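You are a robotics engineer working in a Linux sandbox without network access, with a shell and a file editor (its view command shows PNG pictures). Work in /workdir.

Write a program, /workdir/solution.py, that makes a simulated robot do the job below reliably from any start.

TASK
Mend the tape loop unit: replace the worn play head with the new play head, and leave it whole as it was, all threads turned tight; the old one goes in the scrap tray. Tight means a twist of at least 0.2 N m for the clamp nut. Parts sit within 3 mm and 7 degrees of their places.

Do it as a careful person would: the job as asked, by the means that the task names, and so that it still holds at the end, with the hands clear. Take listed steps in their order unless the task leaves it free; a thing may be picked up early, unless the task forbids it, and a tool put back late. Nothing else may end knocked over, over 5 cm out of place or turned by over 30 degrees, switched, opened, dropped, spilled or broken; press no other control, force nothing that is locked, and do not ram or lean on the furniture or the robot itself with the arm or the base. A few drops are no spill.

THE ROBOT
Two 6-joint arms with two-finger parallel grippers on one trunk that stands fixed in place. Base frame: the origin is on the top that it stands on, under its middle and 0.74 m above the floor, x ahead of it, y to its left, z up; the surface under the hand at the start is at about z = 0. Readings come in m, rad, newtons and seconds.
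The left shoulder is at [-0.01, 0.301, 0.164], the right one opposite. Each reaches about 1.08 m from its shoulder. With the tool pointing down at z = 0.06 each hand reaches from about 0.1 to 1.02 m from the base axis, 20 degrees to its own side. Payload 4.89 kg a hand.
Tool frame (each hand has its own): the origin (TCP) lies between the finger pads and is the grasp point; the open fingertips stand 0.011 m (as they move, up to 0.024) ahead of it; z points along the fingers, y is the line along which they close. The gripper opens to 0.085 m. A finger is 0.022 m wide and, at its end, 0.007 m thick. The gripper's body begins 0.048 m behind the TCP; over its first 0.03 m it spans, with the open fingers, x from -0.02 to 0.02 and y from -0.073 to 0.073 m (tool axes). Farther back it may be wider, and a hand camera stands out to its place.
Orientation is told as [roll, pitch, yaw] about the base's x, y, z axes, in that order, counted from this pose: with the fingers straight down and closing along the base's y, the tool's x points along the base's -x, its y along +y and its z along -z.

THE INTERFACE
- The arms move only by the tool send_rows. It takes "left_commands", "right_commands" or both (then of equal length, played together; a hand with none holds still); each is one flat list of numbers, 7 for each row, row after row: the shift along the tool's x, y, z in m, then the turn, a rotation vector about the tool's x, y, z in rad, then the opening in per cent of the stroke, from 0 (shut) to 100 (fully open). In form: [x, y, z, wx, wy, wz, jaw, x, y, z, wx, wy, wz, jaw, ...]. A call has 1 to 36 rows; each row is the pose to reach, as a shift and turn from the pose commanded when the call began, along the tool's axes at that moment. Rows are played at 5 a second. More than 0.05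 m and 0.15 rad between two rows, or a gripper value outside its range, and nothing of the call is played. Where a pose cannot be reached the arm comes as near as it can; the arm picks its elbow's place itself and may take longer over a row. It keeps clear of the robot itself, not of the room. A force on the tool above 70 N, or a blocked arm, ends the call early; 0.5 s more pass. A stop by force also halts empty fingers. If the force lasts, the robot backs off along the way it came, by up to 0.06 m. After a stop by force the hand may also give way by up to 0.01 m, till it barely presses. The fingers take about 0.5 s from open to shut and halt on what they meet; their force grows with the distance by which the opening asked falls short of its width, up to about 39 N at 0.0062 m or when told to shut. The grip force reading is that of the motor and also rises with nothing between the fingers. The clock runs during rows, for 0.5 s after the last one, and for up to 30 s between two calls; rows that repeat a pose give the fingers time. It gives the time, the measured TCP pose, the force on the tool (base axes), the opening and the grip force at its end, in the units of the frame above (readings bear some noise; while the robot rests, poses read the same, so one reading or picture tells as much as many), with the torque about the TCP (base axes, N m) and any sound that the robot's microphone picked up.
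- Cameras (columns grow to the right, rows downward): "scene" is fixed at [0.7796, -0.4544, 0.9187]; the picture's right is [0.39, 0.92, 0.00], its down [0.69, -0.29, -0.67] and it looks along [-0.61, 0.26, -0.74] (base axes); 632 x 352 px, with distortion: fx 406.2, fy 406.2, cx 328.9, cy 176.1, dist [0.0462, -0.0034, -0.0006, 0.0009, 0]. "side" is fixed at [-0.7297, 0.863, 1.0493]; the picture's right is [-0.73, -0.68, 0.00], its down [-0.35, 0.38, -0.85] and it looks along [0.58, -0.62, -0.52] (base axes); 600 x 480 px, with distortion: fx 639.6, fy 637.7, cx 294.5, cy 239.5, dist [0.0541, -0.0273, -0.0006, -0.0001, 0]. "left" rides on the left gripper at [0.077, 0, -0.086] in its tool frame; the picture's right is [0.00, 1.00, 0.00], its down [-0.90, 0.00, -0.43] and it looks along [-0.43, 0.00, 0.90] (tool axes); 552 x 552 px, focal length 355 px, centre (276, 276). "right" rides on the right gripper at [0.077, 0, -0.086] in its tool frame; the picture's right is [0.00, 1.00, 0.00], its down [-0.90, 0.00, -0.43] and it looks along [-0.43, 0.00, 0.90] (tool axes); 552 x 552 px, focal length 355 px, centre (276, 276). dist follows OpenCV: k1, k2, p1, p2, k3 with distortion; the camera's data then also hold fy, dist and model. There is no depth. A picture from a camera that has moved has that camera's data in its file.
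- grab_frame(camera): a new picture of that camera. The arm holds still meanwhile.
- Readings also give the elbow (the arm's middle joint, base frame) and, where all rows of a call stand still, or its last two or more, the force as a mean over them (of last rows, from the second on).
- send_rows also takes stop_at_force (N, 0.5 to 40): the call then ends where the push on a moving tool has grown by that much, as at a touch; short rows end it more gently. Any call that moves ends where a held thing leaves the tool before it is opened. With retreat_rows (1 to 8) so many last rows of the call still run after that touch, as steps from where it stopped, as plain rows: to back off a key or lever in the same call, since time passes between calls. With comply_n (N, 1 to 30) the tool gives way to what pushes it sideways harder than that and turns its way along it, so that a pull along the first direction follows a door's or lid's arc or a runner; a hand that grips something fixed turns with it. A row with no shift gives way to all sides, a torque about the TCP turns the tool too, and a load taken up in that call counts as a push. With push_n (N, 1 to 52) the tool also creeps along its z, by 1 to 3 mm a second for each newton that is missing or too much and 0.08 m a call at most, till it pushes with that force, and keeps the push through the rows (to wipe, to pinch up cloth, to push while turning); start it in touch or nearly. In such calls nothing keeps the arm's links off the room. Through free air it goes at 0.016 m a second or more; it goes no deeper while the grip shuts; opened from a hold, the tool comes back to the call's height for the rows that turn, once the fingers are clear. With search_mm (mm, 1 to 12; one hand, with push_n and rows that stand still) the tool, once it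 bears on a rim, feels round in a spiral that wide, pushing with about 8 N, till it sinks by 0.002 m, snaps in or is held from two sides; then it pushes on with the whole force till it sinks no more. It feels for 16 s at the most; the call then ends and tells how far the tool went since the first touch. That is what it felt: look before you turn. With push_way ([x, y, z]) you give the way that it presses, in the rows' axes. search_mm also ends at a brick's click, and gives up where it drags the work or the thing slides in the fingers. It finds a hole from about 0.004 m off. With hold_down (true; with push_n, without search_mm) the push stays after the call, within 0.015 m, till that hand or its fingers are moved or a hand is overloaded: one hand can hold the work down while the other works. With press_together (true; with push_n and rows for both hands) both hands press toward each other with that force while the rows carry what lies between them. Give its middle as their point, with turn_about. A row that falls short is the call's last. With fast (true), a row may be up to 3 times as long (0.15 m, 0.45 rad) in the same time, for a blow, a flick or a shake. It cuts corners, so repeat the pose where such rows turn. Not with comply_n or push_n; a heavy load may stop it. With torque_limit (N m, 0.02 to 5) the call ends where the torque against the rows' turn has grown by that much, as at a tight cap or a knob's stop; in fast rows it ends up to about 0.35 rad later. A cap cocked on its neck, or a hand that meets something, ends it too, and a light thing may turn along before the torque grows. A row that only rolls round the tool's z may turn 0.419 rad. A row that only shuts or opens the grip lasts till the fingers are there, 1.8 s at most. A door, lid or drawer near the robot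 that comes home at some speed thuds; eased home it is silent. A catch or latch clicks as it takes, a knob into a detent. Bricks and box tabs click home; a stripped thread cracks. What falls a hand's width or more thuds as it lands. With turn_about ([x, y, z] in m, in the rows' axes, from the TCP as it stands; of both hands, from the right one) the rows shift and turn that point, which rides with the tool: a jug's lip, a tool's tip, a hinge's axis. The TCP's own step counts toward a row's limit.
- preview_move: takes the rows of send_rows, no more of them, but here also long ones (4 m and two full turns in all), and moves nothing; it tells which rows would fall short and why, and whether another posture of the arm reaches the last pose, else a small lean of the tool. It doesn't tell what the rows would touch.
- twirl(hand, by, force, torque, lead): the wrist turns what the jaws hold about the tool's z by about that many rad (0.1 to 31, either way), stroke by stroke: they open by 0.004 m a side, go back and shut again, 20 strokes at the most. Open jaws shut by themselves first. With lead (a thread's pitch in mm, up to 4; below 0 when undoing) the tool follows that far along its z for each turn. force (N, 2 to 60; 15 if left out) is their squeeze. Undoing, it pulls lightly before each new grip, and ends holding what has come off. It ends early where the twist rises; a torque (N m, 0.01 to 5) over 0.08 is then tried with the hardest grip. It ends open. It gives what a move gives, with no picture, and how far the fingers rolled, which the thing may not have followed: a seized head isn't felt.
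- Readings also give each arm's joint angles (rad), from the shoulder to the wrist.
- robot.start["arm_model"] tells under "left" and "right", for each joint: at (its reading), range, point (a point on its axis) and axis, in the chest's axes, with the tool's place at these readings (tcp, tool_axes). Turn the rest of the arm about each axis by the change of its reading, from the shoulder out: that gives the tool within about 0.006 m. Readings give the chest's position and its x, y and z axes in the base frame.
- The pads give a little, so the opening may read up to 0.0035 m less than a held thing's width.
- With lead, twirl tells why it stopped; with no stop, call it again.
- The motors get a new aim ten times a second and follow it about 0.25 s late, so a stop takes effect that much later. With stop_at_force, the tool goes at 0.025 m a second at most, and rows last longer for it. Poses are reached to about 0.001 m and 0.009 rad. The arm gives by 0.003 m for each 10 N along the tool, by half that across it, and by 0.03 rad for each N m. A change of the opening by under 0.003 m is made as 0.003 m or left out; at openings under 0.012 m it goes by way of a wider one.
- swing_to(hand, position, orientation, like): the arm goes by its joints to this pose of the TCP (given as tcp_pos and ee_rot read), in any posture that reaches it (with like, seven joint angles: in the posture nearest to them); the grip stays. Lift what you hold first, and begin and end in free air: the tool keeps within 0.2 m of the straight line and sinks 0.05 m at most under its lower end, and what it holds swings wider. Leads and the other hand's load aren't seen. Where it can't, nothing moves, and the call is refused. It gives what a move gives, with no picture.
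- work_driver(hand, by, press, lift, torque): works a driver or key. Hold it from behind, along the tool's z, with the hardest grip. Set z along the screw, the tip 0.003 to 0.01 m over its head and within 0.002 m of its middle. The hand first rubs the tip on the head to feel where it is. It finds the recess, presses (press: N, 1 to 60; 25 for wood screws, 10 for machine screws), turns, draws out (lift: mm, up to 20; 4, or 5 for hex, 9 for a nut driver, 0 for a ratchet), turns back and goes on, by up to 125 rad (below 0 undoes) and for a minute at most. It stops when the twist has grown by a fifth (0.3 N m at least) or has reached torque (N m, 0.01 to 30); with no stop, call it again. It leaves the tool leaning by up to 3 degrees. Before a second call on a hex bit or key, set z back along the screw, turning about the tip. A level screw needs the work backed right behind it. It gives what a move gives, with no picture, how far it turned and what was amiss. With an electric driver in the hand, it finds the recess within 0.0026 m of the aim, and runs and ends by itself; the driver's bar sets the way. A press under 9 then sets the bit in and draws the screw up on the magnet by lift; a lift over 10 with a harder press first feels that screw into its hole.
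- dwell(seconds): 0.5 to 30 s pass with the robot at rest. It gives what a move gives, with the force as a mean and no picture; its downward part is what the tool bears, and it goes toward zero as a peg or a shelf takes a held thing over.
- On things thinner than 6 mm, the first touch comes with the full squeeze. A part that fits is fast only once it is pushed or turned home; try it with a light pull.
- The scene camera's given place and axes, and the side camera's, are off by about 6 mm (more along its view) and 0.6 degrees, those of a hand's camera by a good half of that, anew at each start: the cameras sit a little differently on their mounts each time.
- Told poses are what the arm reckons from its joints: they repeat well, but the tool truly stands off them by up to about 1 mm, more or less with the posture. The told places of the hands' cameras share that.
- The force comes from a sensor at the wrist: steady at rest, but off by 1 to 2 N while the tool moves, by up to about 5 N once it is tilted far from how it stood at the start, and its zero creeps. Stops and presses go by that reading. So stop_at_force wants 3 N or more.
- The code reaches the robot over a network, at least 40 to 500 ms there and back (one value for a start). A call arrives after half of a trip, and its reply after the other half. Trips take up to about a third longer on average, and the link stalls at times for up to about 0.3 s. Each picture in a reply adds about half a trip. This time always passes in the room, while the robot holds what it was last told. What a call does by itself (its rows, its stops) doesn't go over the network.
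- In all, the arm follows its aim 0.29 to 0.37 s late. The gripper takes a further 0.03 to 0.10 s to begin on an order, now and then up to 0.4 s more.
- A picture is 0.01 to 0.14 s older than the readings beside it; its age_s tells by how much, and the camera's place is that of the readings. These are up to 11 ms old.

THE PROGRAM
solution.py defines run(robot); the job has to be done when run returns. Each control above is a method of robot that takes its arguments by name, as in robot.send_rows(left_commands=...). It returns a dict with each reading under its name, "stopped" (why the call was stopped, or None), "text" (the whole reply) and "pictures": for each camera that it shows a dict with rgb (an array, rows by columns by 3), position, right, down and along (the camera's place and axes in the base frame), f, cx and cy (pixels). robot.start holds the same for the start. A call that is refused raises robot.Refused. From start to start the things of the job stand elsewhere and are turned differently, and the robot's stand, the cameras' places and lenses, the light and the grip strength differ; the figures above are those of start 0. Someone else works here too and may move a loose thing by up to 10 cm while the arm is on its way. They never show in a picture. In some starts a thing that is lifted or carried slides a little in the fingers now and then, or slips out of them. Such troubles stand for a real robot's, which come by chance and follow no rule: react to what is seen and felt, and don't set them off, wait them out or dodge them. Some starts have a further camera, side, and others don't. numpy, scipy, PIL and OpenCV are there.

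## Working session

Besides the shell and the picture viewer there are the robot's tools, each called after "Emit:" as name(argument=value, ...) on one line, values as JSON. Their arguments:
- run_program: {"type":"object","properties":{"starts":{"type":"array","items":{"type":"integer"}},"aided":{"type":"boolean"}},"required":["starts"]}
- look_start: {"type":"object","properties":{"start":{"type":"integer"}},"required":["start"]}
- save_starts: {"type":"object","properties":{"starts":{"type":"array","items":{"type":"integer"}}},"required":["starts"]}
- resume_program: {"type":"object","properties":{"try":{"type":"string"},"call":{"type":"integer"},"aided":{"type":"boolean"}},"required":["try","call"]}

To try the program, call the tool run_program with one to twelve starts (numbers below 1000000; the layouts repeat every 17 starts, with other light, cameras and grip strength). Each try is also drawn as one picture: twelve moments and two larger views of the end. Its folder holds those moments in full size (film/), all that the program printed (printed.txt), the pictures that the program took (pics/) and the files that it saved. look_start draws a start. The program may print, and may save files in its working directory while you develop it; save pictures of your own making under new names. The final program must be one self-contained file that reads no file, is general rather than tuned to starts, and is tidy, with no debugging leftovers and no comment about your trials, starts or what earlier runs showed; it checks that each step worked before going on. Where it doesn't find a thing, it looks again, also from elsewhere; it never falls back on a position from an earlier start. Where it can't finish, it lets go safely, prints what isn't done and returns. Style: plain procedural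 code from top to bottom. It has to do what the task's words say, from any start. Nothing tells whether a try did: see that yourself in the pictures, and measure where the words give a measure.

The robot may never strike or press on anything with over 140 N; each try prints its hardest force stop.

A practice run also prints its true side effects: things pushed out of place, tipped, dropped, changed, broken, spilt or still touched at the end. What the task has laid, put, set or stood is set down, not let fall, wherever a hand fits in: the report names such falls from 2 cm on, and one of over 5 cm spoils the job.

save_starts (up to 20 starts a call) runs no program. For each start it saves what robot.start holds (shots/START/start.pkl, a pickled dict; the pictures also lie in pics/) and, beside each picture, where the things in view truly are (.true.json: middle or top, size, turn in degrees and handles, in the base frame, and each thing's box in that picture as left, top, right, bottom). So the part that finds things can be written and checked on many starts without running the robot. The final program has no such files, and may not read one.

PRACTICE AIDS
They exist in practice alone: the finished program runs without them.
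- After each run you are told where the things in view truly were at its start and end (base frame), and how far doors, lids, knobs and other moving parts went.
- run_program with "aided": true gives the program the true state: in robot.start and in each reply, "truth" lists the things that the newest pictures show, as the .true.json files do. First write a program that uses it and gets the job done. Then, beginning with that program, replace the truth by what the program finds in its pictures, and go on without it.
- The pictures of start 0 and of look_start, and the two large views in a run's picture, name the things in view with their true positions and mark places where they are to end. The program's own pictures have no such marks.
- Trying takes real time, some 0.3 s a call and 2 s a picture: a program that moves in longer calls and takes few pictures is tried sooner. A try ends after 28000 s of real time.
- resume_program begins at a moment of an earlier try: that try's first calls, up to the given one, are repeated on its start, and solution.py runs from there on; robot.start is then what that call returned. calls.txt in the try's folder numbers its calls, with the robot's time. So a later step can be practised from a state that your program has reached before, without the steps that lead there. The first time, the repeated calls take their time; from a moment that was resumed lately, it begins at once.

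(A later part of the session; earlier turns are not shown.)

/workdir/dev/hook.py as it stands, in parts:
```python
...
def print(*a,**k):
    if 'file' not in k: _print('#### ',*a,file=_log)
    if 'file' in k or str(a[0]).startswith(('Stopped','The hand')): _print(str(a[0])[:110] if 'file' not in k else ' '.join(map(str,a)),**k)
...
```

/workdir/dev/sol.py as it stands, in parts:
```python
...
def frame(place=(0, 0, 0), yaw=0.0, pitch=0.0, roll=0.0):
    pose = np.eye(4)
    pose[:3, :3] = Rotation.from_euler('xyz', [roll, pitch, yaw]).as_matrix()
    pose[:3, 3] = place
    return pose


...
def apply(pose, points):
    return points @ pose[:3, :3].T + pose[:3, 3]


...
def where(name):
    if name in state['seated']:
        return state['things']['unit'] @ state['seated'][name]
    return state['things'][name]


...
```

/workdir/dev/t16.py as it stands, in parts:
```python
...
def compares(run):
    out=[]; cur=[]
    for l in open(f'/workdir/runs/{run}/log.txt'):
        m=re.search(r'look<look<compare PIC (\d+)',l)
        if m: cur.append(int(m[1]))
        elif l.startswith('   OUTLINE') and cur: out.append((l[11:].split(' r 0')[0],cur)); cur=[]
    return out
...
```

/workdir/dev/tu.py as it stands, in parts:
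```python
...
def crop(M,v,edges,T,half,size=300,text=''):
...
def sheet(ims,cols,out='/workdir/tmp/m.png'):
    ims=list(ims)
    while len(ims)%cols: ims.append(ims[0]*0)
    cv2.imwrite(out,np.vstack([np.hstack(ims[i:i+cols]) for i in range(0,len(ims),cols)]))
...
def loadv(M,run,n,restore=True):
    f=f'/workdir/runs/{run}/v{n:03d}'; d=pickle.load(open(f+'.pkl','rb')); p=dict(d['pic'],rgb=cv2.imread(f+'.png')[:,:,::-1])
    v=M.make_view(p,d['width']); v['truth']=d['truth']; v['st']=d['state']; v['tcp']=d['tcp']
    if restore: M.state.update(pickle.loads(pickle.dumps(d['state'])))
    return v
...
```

```bash
cd /workdir/dev; python3 - <<'EOF'
from t16 import *
ims=[]
for run in ('043_start225','043_start231'):
    cs=compares(run); ks=[k for k,c in enumerate(cs) if c[0]=='shield']; print(run,ks,[cs[k][1][:4] for k in ks[:2]])
    for k in ks[:2]:
      for n in cs[k][1][:4]:
        v=loadv(M,run,n); e=np.zeros((1,12)); e[0,3]=1
        t=[t for t in v['truth'] if t['name']=='head shield']
        if t: print(n,(apply(np.linalg.inv(where('unit')),np.array(t[0]['centre']))*1000).round(),t[0]['tilt'],t[0]['yaw'])
        ims.append(crop(M,v,e,where('unit')@frame([0,.02,.085]),.075,300,run[-3:]+' %d'%n))
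sheet(ims,4)
EOF
```

```text
043_start225 [5, 6, 7, 8, 9, 10, 11, 12, 13, 14, 15, 16, 17, 18, 19, 20] [[133, 134, 135, 136], [144, 145, 146, 147]]
133 [-9. 28. 84.] 29 -84.0
134 [-9. 28. 84.] 29 -84.0
135 [-9. 28. 84.] 29 -84.0
136 [-9. 28. 84.] 29 -84.0
144 [-3. 29. 84.] 29 -84.0
145 [-3. 29. 84.] 29 -84.0
146 [-3. 29. 84.] 29 -84.0
147 [-3. 29. 84.] 29 -84.0
043_start231 [2, 3, 4, 5, 6, 7, 8, 9, 10, 11, 12, 13, 14, 15, 16, 17, 18, 19, 20, 21, 22, 23] [[74, 75, 76, 77], [85, 86, 87, 88]]
74 [ 1. 36. 83.] 157 -107.0
75 [ 1. 36. 83.] 157 -107.0
76 [ 1. 36. 83.] 157 -107.0
77 [ 1. 36. 83.] 157 -107.0
85 [126.  36.  83.] 156 -106.0
86 [126.  36.  83.] 156 -106.0
87 [126.  36.  83.] 156 -106.0
88 [126.  36.  83.] 156 -106.0
```

View /workdir/tmp/m.png

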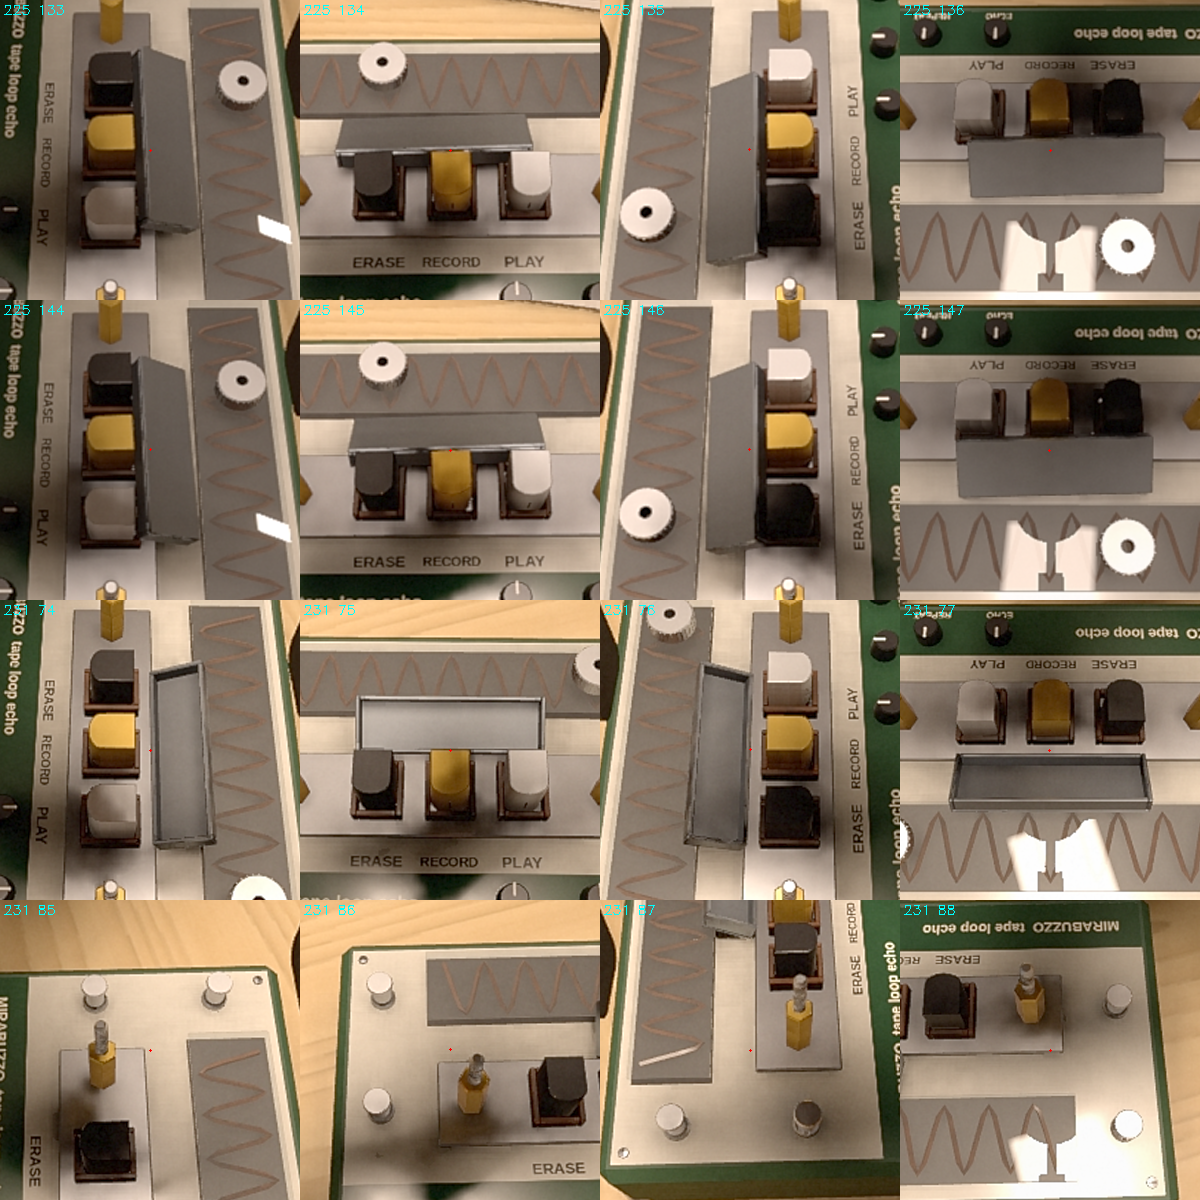

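```bash
cd /workdir/dev; wc -l sol.py sol_030.py; sed -n 1,520p sol.py
```

```text
  1656 sol.py
  1592 sol_030.py
  3248 total
"""Replace the worn play head of the tape loop unit, with the left hand and its camera.

Poses of things are 4 x 4 matrices, with the origin in the middle of the thing's foot; the
fingers close along a part's y. The unit's origin lies on the table under its middle head,
with x along the row of heads. A pose of the hand is [x, y, z, yaw, lean].
"""
from itertools import product

import cv2
import numpy as np
from scipy.spatial.transform import Rotation

PI = np.pi


class Trouble(Exception):
    """A step cannot be finished."""


class Mishap(Exception):
    """A step went wrong and is worth another try."""


# ---------------------------------------------------------------- geometry

def frame(place=(0, 0, 0), yaw=0.0, pitch=0.0, roll=0.0):
    pose = np.eye(4)
    pose[:3, :3] = Rotation.from_euler('xyz', [roll, pitch, yaw]).as_matrix()
    pose[:3, 3] = place
    return pose


def to_pose(twist):
    pose = np.eye(4)
    pose[:3, :3] = Rotation.from_rotvec(twist[3:]).as_matrix()
    pose[:3, 3] = twist[:3]
    return pose


def to_twist(pose):
    return np.r_[pose[:3, 3], Rotation.from_matrix(pose[:3, :3]).as_rotvec()]


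def between(a, b):
    return np.linalg.solve(a, b)


def apply(pose, points):
    return points @ pose[:3, :3].T + pose[:3, 3]


def yaw_of(pose):
    return np.arctan2(-pose[0, 1], pose[1, 1])


def wrap(angle, period=2 * PI):
    return (angle + period / 2) % period - period / 2


def gap(a, b):
    return np.hypot(*(a[:2, 3] - b[:2, 3]))


def heading(yaw):
    return np.array([np.cos(yaw), np.sin(yaw), 0])


def lattice(xs, ys, zs):
    return np.stack(np.meshgrid(xs, ys, zs, indexing='ij'), -1).reshape(-1, 3).astype(float)


def filled(half_x, half_y, heights, middle=0.0):
    return lattice(middle + np.linspace(-half_x, half_x, 2 + int(half_x / 0.007)),
                   np.linspace(-half_y, half_y, 2 + int(half_y / 0.007)), heights)


# ---------------------------------------------------------------- the sizes of the things

# Half length, half width and half height of the parts.
HALVES = {'cover': (0.0985, 0.026, 0.0325), 'nut': (0.0125, 0.0125, 0.0065), 'bar': (0.089, 0.009, 0.0045),
          'shield': (0.0485, 0.0145, 0.0055), 'head': (0.011, 0.009, 0.015)}

# Blocks that the hand must keep off: half length, half width, height, middle along x and y.
BLOCKS = {
    'unit': [(0.15, 0.09, 0.072, 0, 0.012), (0.095, 0.022, 0.076, 0, 0), (0.1, 0.023, 0.0815, 0, 0.066),
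             (0.048, 0.008, 0.082, 0.07, -0.054), (0.049, 0.015, 0.085, 0, 0), (0.027, 0.011, 0.106, -0.018, 0),
             (0.007, 0.007, 0.132, -0.078, 0), (0.007, 0.007, 0.132, 0.078, 0),
             (0.007, 0.007, 0.098, -0.124, -0.003), (0.011, 0.011, 0.098, 0.124, -0.003),
             (0.007, 0.007, 0.098, -0.124, 0.063), (0.007, 0.007, 0.098, 0.124, 0.063)],
    'leaflet': [(0.22, 0.1, 0.275, 0, 0)],
    'tray': [(0.055, 0.055, 0.004, 0, 0), (0.055, 0.002, 0.022, 0, -0.053), (0.055, 0.002, 0.022, 0, 0.053),
             (0.002, 0.055, 0.022, -0.053, 0), (0.002, 0.055, 0.022, 0.053, 0)],
    'pad': [(0.035, 0.035, 0.012, 0, 0)],
    **{kind: [(x, y, 2 * z, 0, 0)] for kind, (x, y, z) in HALVES.items()},
}
LEAFLET_SLOPE = np.radians(62)

# The heights of the table, the tray's floor, the pad, the unit's deck and the window in the deck.
TRAY_FLOOR, WINDOW = 0.004, 0.0815
LEVELS = (0.0, TRAY_FLOOR, 0.012, 0.072, WINDOW)

SEATS = {
    'cover': frame([0, 0, 0.072]),
    'left nut': frame([-0.078, 0, 0.117]),
    'right nut': frame([0.078, 0, 0.117]),
    'bar': frame([0, 0, 0.108]),
    'shield': frame([0, 0, 0.097]),
    'worn head': frame([0.036, 0, 0.076], PI / 2),
    'new head': frame([0.036, 0, 0.076], PI / 2),
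}
INNER = ['left nut', 'right nut', 'bar', 'shield']
PITCH, THREAD = 0.001, 0.006

# The small parts wait on the window, right behind their seats.
PARKING = {'left nut': frame([-0.078, 0.066, WINDOW]), 'right nut': frame([0.078, 0.066, WINDOW]),
           'shield': frame([0, 0.066, WINDOW])}

# The height of the grasp point over a part's foot.
GRIP = {'cover': 0.045, 'nut': 0.026, 'bar': 0.0255, 'shield': 0.0255, 'head': 0.041}


def kind_of(name):
    return name.split()[-1]


def half_of(name):
    return np.array(HALVES[kind_of(name)])


def middle_of(name, pose):
    return pose[:3, 3] + pose[:3, 2] * half_of(name)[2]


def body_of(name, spare=0.0):
    """Points on a part's top and bottom, in its frame."""
    x, y, z = half_of(name)
    return filled(x + spare, y + spare, [-spare, 2 * z + spare])


def tipped(name, roll=0.0, pitch=0.0, yaw=0.0):
    """The pose of a part that is turned like this and rests on the origin."""
    pose = frame(yaw=yaw, pitch=pitch, roll=roll)
    pose[:3, 3] = [0, 0, np.abs(pose[2, :3]) @ half_of(name)] - middle_of(name, pose)
    return pose


# ---------------------------------------------------------------- what the things look like

# A picture is read as tones: log brightness, log blue/red, log green/red. A kind of edge
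# is two weightings of the step in tone from outside to inside; the better one counts.
BRIGHT = [0, 3.3, 0, 2.0, 0, 0]
DULL = [0, 3.3, 0, -2.5, 0, 0]
LIGHTER = [2.0, 0, 0] * 2
DARKER = [-2.5, 0, 0] * 2
GREYER = [0, 5.0, 0] * 2
BLUE = [0, 1.7, 0] * 2
RED = [0, 0, -2.0] * 2
EITHER = [3.0, 2.0, 0, -3.0, 2.0, 0]
FAINT = [7.0, 5.0, 0, -7.0, 5.0, 0]


def outline(corners, z, kind, spacing):
    """Rows of point, outward normal and kind of edge along a level polygon."""
    corners = np.array(corners, float)
    rows = []
    for a, b in zip(corners, np.roll(corners, -1, 0)):
        length = np.linalg.norm(b - a)
        count = max(1, round(length / spacing))
        dx, dy = (b - a) / length
        rows += [[*(a + (i + 0.5) / count * (b - a)), z, dy, -dx, 0, *kind] for i in range(count)]
    return np.array(rows)


def oblong(half_x, half_y, y=0.0):
    return [(-half_x, y - half_y), (half_x, y - half_y), (half_x, y + half_y), (-half_x, y + half_y)]


def disc(radius, count):
    return [(radius * np.cos(a), radius * np.sin(a)) for a in np.arange(count) * 2 * PI / count]


def with_kind(edges, kind):
    return np.column_stack([edges[:, :6], np.tile(kind, (len(edges), 1))])


def placed(edges, pose):
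    return np.column_stack([apply(pose, edges[:, :3]), edges[:, 3:6] @ pose[:3, :3].T, edges[:, 6:]])


HEAD_TOP = [(0.0108, -0.0088), (0.0108, 0.0088)] + [
    (-0.004 - 0.0068 * np.sin(a), 0.0088 * np.cos(a)) for a in np.linspace(0, PI, 10)]
EDGES = {
    'unit': np.vstack([outline(oblong(0.1423, 0.0672, 0.0272), 0.072, LIGHTER, 0.008),
                       outline(oblong(0.1, 0.021, 0.066), 0.072, DARKER, 0.008)]),
    'leaflet': placed(outline(oblong(0.21, 0.15, 0.15), 0, BRIGHT, 0.03),
                      frame([0, -0.0965, 0], roll=LEAFLET_SLOPE)),
    'tray': outline(oblong(0.0535, 0.0535), 0.022, RED, 0.008),
    'pad': np.vstack([outline(oblong(0.035, 0.035), 0.012, GREYER, 0.006),
                      outline(oblong(0.031, 0.031), 0.012, DARKER, 0.006)]),
    'cover': outline(oblong(0.085, 0.006), 0.0654, DULL, 0.005),
    'cover on its side': np.vstack([outline(oblong(0.0985, 0.0325), 0.052, FAINT, 0.012),
                                    outline(oblong(0.075, 0.0008, -0.0085), 0.052, DARKER, 0.02),
                                    outline(oblong(0.075, 0.0008, -0.0205), 0.052, DARKER, 0.02)]),
    'cover upside down': np.vstack([outline(oblong(0.0985, 0.026), 0.065, BRIGHT, 0.012),
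                                    outline(oblong(0.096, 0.0235), 0.065, DARKER, 0.012)]),
    'nut': np.vstack([outline(disc(0.0123, 20), 0.013, BRIGHT, 1),
                      outline(disc(0.0032, 10), 0.013, DARKER, 1)]),
    'bar': outline(oblong(0.089, 0.009), 0.009, BLUE, 0.005),
    'shield': outline(oblong(0.0479, 0.0142), 0.011, DULL, 0.004),
    'head': outline(HEAD_TOP, 0.03, BRIGHT, 0.0022),
    'head on its side': outline(oblong(0.015, 0.008), 0.018, BRIGHT, 0.003),
    'head on its back': outline(oblong(0.015, 0.0088), 0.022, BRIGHT, 0.003),
}

# How a part lies in the level frame of these edges, if not upright, and after what turn they look the same.
LIES = {'cover on its side': tipped('cover', PI / 2), 'cover upside down': tipped('cover', PI),
        'head on its side': tipped('head', PI / 2, yaw=PI / 2), 'head on its back': tipped('head', pitch=PI / 2)}
PERIODS = {'unit': 2 * PI, 'leaflet': 2 * PI, 'head': 2 * PI, 'cover on its side': 2 * PI,
           'tray': PI / 2, 'pad': PI / 2}

# How far a fit may shift and turn a pose that is only being checked.
FIXED = np.array([0.0005, 0.0005, 0.0003, 0.001, 0.001, 0.003])
LOOSE = np.array([0.001, 0.001, 0.003, 0.02, 0.02, 0.02])

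state = {}


# ---------------------------------------------------------------- seeing

def make_view(picture, opening):
    """A picture with its camera, and the part of it that the fingers leave free."""
    rgb = picture['rgb'].astype(np.float32)
    soft = cv2.GaussianBlur(rgb, (0, 0), 0.8) + 4
    log = np.log(soft)
    tone = np.dstack([np.log(soft.mean(2)), log[..., 2] - log[..., 0], log[..., 1] - log[..., 0]])
    axes = np.column_stack([picture['right'], picture['down'], picture['along']])
    told = frame(picture['position'])
    told[:3, :3] = Rotation.from_matrix(axes).as_matrix()
    centre = np.array([picture['cx'], picture['cy']]) - 0.5
    down, across = (np.indices(rgb.shape[:2]) - centre[::-1, None, None]) / picture['f']
    free = (down < 0.06) | ((np.abs(across) < opening / 0.28 - 0.03) & (down < 0.55))
    free = np.pad(free[5:-5, 5:-5], 5).astype(np.uint8)
    return dict(rgb=rgb, tone=tone, told=told, f=picture['f'], centre=centre, free=free)


def hide(view, points, rim):
    """Disregard the part of a picture that these points span."""
    corners = cv2.convexHull(project(view, points).clip(-5000, 5000).astype(np.int32))
    cv2.fillConvexPoly(view['free'], corners, 0)
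    cv2.polylines(view['free'], [corners], True, 0, rim)


def project(view, points, mount=None):
    camera = view['told'] @ (state['mount'] if mount is None else mount)
    local = (points - camera[:3, 3]) @ camera[:3, :3]
    return view['centre'] + view['f'] * local[..., :2] / np.maximum(local[..., 2:], 1e-3)


def pick(image, pixels):
    cells = np.clip(pixels + 0.5, 0, np.array(image.shape[::-1]) - 1).astype(int)
    return image[cells[..., 1], cells[..., 0]]


def visible(view, pixels):
    return pick(view['free'], pixels) > 0


def sample(image, pixels):
    flat = pixels.reshape(-1, 2).astype(np.float32)
    padded = np.vstack([flat, np.zeros((-len(flat) % 1024, 2), np.float32)]).reshape(-1, 1024, 2)
    values = cv2.remap(image, padded, None, cv2.INTER_LINEAR, borderMode=cv2.BORDER_REPLICATE)
    return values.reshape(-1, 3)[:len(flat)].reshape(*pixels.shape[:-1], 3)


def trace(view, edges, pose, reach):
    """Look for each edge point along its normal, up to `reach` pixels either way."""
    edges = placed(edges, pose)
    pixels = project(view, edges[:, :3])
    normals = project(view, edges[:, :3] + 1e-3 * edges[:, 3:6]) - pixels
    normals /= np.linalg.norm(normals, axis=1, keepdims=True) + 1e-9
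    steps = np.arange(-reach - 3.5, reach + 3.6, 0.5)
    line = pixels[:, None] + steps[:, None] * normals[:, None]
    band = line + np.array([-1, 0, 1])[:, None, None, None] * (normals[:, ::-1] * [-1, 1])[:, None]
    tone, rgb = sample(view['tone'], band).mean(0), sample(view['rgb'], band).mean(0)
    kinds = edges[:, 6:].reshape(-1, 2, 3)
    contrast = np.einsum('psc,pkc->psk', tone[:, 4:-10] - tone[:, 10:-4], kinds).max(2)
    best = np.argmax(np.tanh(contrast) * (1 - 0.3 * (steps[7:-7] / reach) ** 2), 1)
    rows = np.arange(len(edges))
    window = best[:, None] + np.arange(1, 14)
    slope = np.einsum('pwc,pc->pw', rgb[rows[:, None], window - 1] - rgb[rows[:, None], window + 1],
                      rgb[rows, best + 4] - rgb[rows, best + 10]).clip(0)
    slope = np.maximum(slope - 0.3 * slope.max(1, keepdims=True), 1e-9)
    offsets = np.sum(slope * steps[window], 1) / slope.sum(1)
    seen = visible(view, pixels)
    return dict(pixels=pixels + offsets[:, None] * normals, normals=normals, offsets=offsets,
                seen=seen, weights=np.clip(2 * contrast[rows, best] - 0.5, 0, 1) * seen)


def fit(views, edges, start, slack, reaches=(5, 3, 2, 2), mount_slack=0.0):
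    """Fit a pose (and with mount_slack the camera's mount); give it with the share of edges met."""
    mount = state['mount']

    def poses(x):
        return start @ to_pose(x[:6] * slack), mount @ to_pose(x[6:] * mount_slack)

    def misses(x, traces):
        moved, tried = poses(x)
        points = apply(moved, edges[:, :3])
        return np.concatenate([np.sum((project(view, points, tried) - t['pixels']) * t['normals'], 1)
                               for view, t in zip(views, traces)])

    x, pose = np.zeros(12), start
    for reach in reaches:
        traces = [trace(view, edges, pose, reach) for view in views]
        miss = misses(x, traces)
        slopes = np.column_stack([(misses(x + 0.01 * e, traces) - miss) / 0.01 for e in np.eye(12)])
        miss -= slopes @ x
        strength = np.concatenate([t['weights'] for t in traces])
        for _ in range(8):
            weights = strength / (1 + ((miss + slopes @ x) / (reach / 2)) ** 2) ** 2
            x = -np.linalg.solve(slopes.T @ (slopes * weights[:, None]) + np.eye(12),
                                 slopes.T @ (weights * miss))
        pose, state['mount'] = poses(x)
    traces = [trace(view, edges, pose, 2) for view in views]
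    met = sum(np.sum(t['weights'] * (np.abs(t['offsets']) < 1.2)) for t in traces)
    return pose, met / max(sum(t['seen'].sum() for t in traces), min(50, 0.6 * len(edges)))


def search(views, edges, centre, radius, cell, yaws, count=4):
    """The level poses round `centre`, at its height, whose edges show best."""
    near = int(radius / cell)
    rim = int(np.hypot(edges[:, 0], edges[:, 1]).max() / cell) + 2
    axis = np.arange(-near - rim, near + rim + 1) * cell
    slopes, maps = {}, {}

    def edge_map(z, sector, kind):
        if z not in slopes:
            points = centre + lattice(axis, axis, [z]).reshape(len(axis), len(axis), 3)
            slopes[z] = []
            for view in views:
                pixels = project(view, points)
                tone = sample(view['tone'], pixels)
                slopes[z].append((cv2.Sobel(tone, -1, 0, 1) / 4, cv2.Sobel(tone, -1, 1, 0) / 4,
                                  visible(view, pixels).astype(np.float32)))
        if (z, sector, kind) not in maps:
            cos, sin = float(np.cos(sector * PI / 8)), float(np.sin(sector * PI / 8))
            total, shown = 0.03, 0.1
            for dx, dy, seen in slopes[z]:
                a, b = cv2.split(cv2.transform(-cos * dx - sin * dy, np.reshape(kind, (2, 3))))
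                total = total + seen * cv2.dilate(np.clip(np.maximum(a, b), 0, 1), np.ones((2, 2)))
                shown = shown + seen
            maps[z, sector, kind] = total / shown
        return maps[z, sector, kind]

    size = 2 * near + 1
    best, best_yaw = np.zeros((size, size), np.float32), np.zeros((size, size))
    for yaw in yaws:
        score = np.zeros_like(best)
        for x, y, z, nx, ny, _, *kind in placed(edges, frame(yaw=yaw)):
            i, j = rim + round(x / cell + 0.5), rim + round(y / cell + 0.5)
            sector = round(np.arctan2(ny, nx) * 8 / PI) % 16
            score += edge_map(round(z, 3), sector, tuple(kind))[i:i + size, j:j + size]
        best_yaw[score > best] = yaw
        best = np.maximum(best, score)
    peaks = np.argwhere(best == cv2.dilate(best, np.ones((9, 9))))
    peaks = peaks[np.argsort(-best[tuple(peaks.T)])[:count]]
    return [frame(centre + [(i - near) * cell, (j - near) * cell, 0], best_yaw[i, j]) for i, j in peaks]


def tinted(views, edges, pose, name):
    """The share of the points just inside a part's outline that have its colour."""
    rim = edges[(edges[:, 6:] == edges[0, 6:]).all(1)]
    points = apply(pose, rim[:, :3] - 0.003 * rim[:, 3:6])
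    tones = [np.zeros((1, 3))]
    for view in views:
        pixels = project(view, points)
        tones.append(sample(view['tone'], pixels)[visible(view, pixels)] - state['wood'])
    light, blue, _ = np.vstack(tones).T
    if name == 'bar':
        return np.mean(blue > 0.7)
    if name == 'worn head':
        return np.mean(light > -2.5)
    return np.mean((blue > 0.15) & (blue < 1.1) & (light > (-1.0 if name == 'new head' else -2.2)))


def changes(view, old, name):
    """A vote for each pixel: 1 where it differs from an older picture from the same place, -0.4 where not.

    Things that are known to have moved don't count, nor does the old place of the part that is sought.
    """
    view = dict(view, free=view['free'].copy())
    for other in [*SEATS, 'tray', 'pad']:
        poses = [known[other] for known in (old['places'], places())[:1 + (other != name)] if other in known]
        if len(poses) == 1 or (poses and np.abs(poses[0] - poses[1]).max() > 0.004):
            x, y, height = np.max(BLOCKS[kind_of(other)], 0)[:3]
            for pose in poses:
                corners = apply(pose, lattice([-x, x], [-y, y], [0, height]))
                shade = np.array([[1, 1, 0], [1, -1, 0], [-1, 1, 0], [-1, -1, 0]]) * 0.3 * height * (other != name)
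                hide(view, np.vstack([corners + shift for shift in shade]), 5)
    anchors = lattice([-0.1, 0.1], [-0.1, 0.1], [0.06]) + apply(view['told'], np.array([0, 0, 0.3])) * [1, 1, 0]
    warp = cv2.getPerspectiveTransform(*[project(each, anchors).astype(np.float32) for each in (old, view)])
    aligned = cv2.warpPerspective(old['rgb'], warp, view['free'].shape[::-1], borderMode=cv2.BORDER_REPLICATE)
    before, now = [np.log(cv2.GaussianBlur(rgb, (0, 0), 1.0) + 20) for rgb in (aligned, view['rgb'])]
    now -= np.median((now - before)[view['free'] > 0], axis=0)
    step = now - np.clip(now, cv2.erode(before, np.ones((3, 3))), cv2.dilate(before, np.ones((3, 3))))
    # Darkening counts least, as it may be a shadow.
    amount = np.max([np.ptp(step, axis=2) / 0.1, step.mean(2) / 0.2, step.mean(2) / -0.45], axis=0)
    return np.clip(1.8 * amount - 0.8, -0.4, 1) * view['free']


def fit_outline(name, views, votes, centre, radius):
    """The pose, turned any way, in which a part covers the most votes, and in how many pictures it does."""
    half, random = half_of(name), state['random']
    spacing = np.sqrt(half @ np.roll(half, 1)) / 5
    marks = [(np.arange(count) * 2 + 1) / count - 1 for count in np.maximum(2, np.round(2 * half / spacing))]
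    faces = [lattice(*marks[:axis], [1], *marks[axis + 1:]) for axis in range(3)]
    points = np.vstack(faces) * half
    areas = np.vstack([np.tile(np.eye(3)[axis] / half[axis] / len(face), (len(face), 1))
                       for axis, face in enumerate(faces)]) / np.linalg.norm(1 / half)
    corners = lattice(np.linspace(-0.9, 0.9, 2 + int(half[0] / 0.012)), [-0.8, 0.8], [-0.8, 0.8]) * half
    # A long part has to rest on something on either side of its middle.
    ends = [way * corners[:, 0] > -0.0125 for way in (1, -1)]
    distances = [np.linalg.norm(view['told'][:3, 3] - [*centre[:2], 0.06]) for view in views]

    def blurred(size):
        return [cv2.GaussianBlur(image, (0, 0), size * view['f'] / distance)
                for view, image, distance in zip(views, votes, distances)]

    def score(images, places, turns):
        axes, total = turns.inv().as_matrix(), 0
        for view, image, distance in zip(views, images, distances):
            toward = turns.inv().apply(view['told'][:3, 3] - places)
            facing = points * np.sign(toward)[:, None]
            rays = toward[:, None] - facing
            sizes = np.sum(np.abs(rays) * areas, 2) * distance ** 2 / np.sum(rays ** 2, 2) ** 1.5
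            total += np.sum(sizes * pick(image, project(view, places[:, None] + facing @ axes)), 1)
        lows = places[:, None] + corners @ axes
        sunk = (np.minimum(roof(lows, -0.003, SEATS), max(WINDOW, SEATS[name][2, 3])) - lows[..., 2]).max(1)
        gaps = lows[..., 2] - roof(lows, 0.005, [name]) - 0.3 * half.min() - 0.003
        afloat = np.max([gaps[:, end].min(1) for end in ends], 0)
        likely = (np.ptp(lows[..., 2], axis=1) < 0.14) & (lows[..., 2].max(1) < 0.2)
        return total * likely - 60 * np.maximum(0, sunk) - 40 * np.maximum(0, afloat)

    places = random.uniform([-radius, -radius, 0], [radius, radius, 0.18], (300000, 3)) + centre * [1, 1, 0]
    places = places[places[:, 2] > np.minimum(roof(places, 0, SEATS), WINDOW) + 0.7 * half.min()]
    tally = sum(pick(image, project(view, places)) for view, image in zip(views, blurred(half.min() / 2)))
    places = places[np.argsort(-tally)[:2000]]
    turns = Rotation.from_quat(random.normal(size=(len(places), 4)))
    for keep, size in ((400, 1.5), (150, 1.0), (60, 0.5), (30, 0.3), (30, 0.15)):
        images = blurred(spacing * max(size, 0.45))
        best = score(images, places, turns)
        order = np.argsort(-best)[:keep]
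        places, turns, best = places[order], turns[order], best[order]
        for _ in range(30):
            jolts = random.normal(size=(2, keep, 3)) * random.uniform(0, 1.5 * size * spacing, (keep, 1))
            shifted = places + turns.apply(0.6 * jolts[0] * np.sqrt(half / np.median(half)))
            turned = turns * Rotation.from_rotvec(jolts[1] / np.hypot(np.roll(half, 1), np.roll(half, 2)))
            tried = score(images, shifted, turned)
            better = (tried > best)[:, None]
            places, best = np.where(better, shifted, places), np.maximum(best, tried)
            turns = Rotation.from_quat(np.where(better, turned.as_quat(), turns.as_quat()))
    # A box looks the same after a half turn about any of its axes; the least turn is the likeliest.
    winner = np.argmax(best)
    alike = turns[winner] * Rotation.from_rotvec(PI * np.eye(4, 3))
    turn = max(alike, key=lambda turn: np.sum(turn.as_matrix() * where(name)[:3, :3]))
    return to_pose(np.r_[places[winner], turn.as_rotvec()]) @ frame(half * [0, 0, -1]), best[winner]


# ---------------------------------------------------------------- where the things are

def shape_of(name):
    """Which edges a thing shows: None if it stands on end, 'tilted' if its pose is only roughly known."""
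    return state['shapes'].get(name, kind_of(name))


def where(name):
    if name in state['seated']:
        return state['things']['unit'] @ state['seated'][name]
    return state['things'][name]


def places():
    return {name: where(name) for name in [*state['things'], *state['seated']]}


def top_of(name, points, margin):
    """The height of a thing, widened by a margin, at these points; 0 beside it."""
    pose, blocks = where(name), np.array(BLOCKS[kind_of(name)])
    offsets = points * [1, 1, 0] - pose[:3, 3]
    near = np.hypot(offsets[..., 0], offsets[..., 1]) < np.linalg.norm(blocks[0, :3]) + 2 * abs(margin) + 0.02
    local, up = offsets[near] @ pose[:3, :3], pose[2, :3] + 1e-9
    tops, top = np.zeros(near.shape), np.zeros(len(local))
    for half_x, half_y, height, x, y in blocks:
        spread = ([half_x, half_y, height / 2] + margin * np.sqrt(np.abs(1 - up ** 2))) / np.abs(up)
        level = ([x, y, height / 2] - local) / up
        enter, leave = (level - spread).max(1), (level + spread).min(1)
        top = np.maximum(top, leave * (leave > enter))
    if name == 'leaflet':
        top = np.minimum(top, (local[:, 1] + 0.105 + margin) * np.tan(LEAFLET_SLOPE))
    tops[near] = top
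    return tops


def roof(points, margin, without=()):
    """The height of what is known to stand at these points, widened by a margin."""
    tops = [top_of(name, points, margin) for name in places() if name not in without]
    return np.max([np.zeros(points.shape[:-1]), *tops], axis=0)


def on_wood(points):
    """Which of these points lie over bare table."""
    cells = ((points[..., :2] - [TABLE[0][0], TABLE[1][0]]) / 0.005).round().astype(int)
    cells = np.clip(cells, 0, np.array(state['bare'].shape) - 1)
    return state['bare'][cells[..., 0], cells[..., 1]]


def borne(points, level):
    """Whether the table, or something on it, would bear a part at these points and this height."""
    ring = points.mean(0) + [[x, y, 0] for x, y in disc(0.07, 12)]
    return abs(roof(points, 0, SEATS).max() - level) < 0.002 and (level > 0 or on_wood(ring).any())
```

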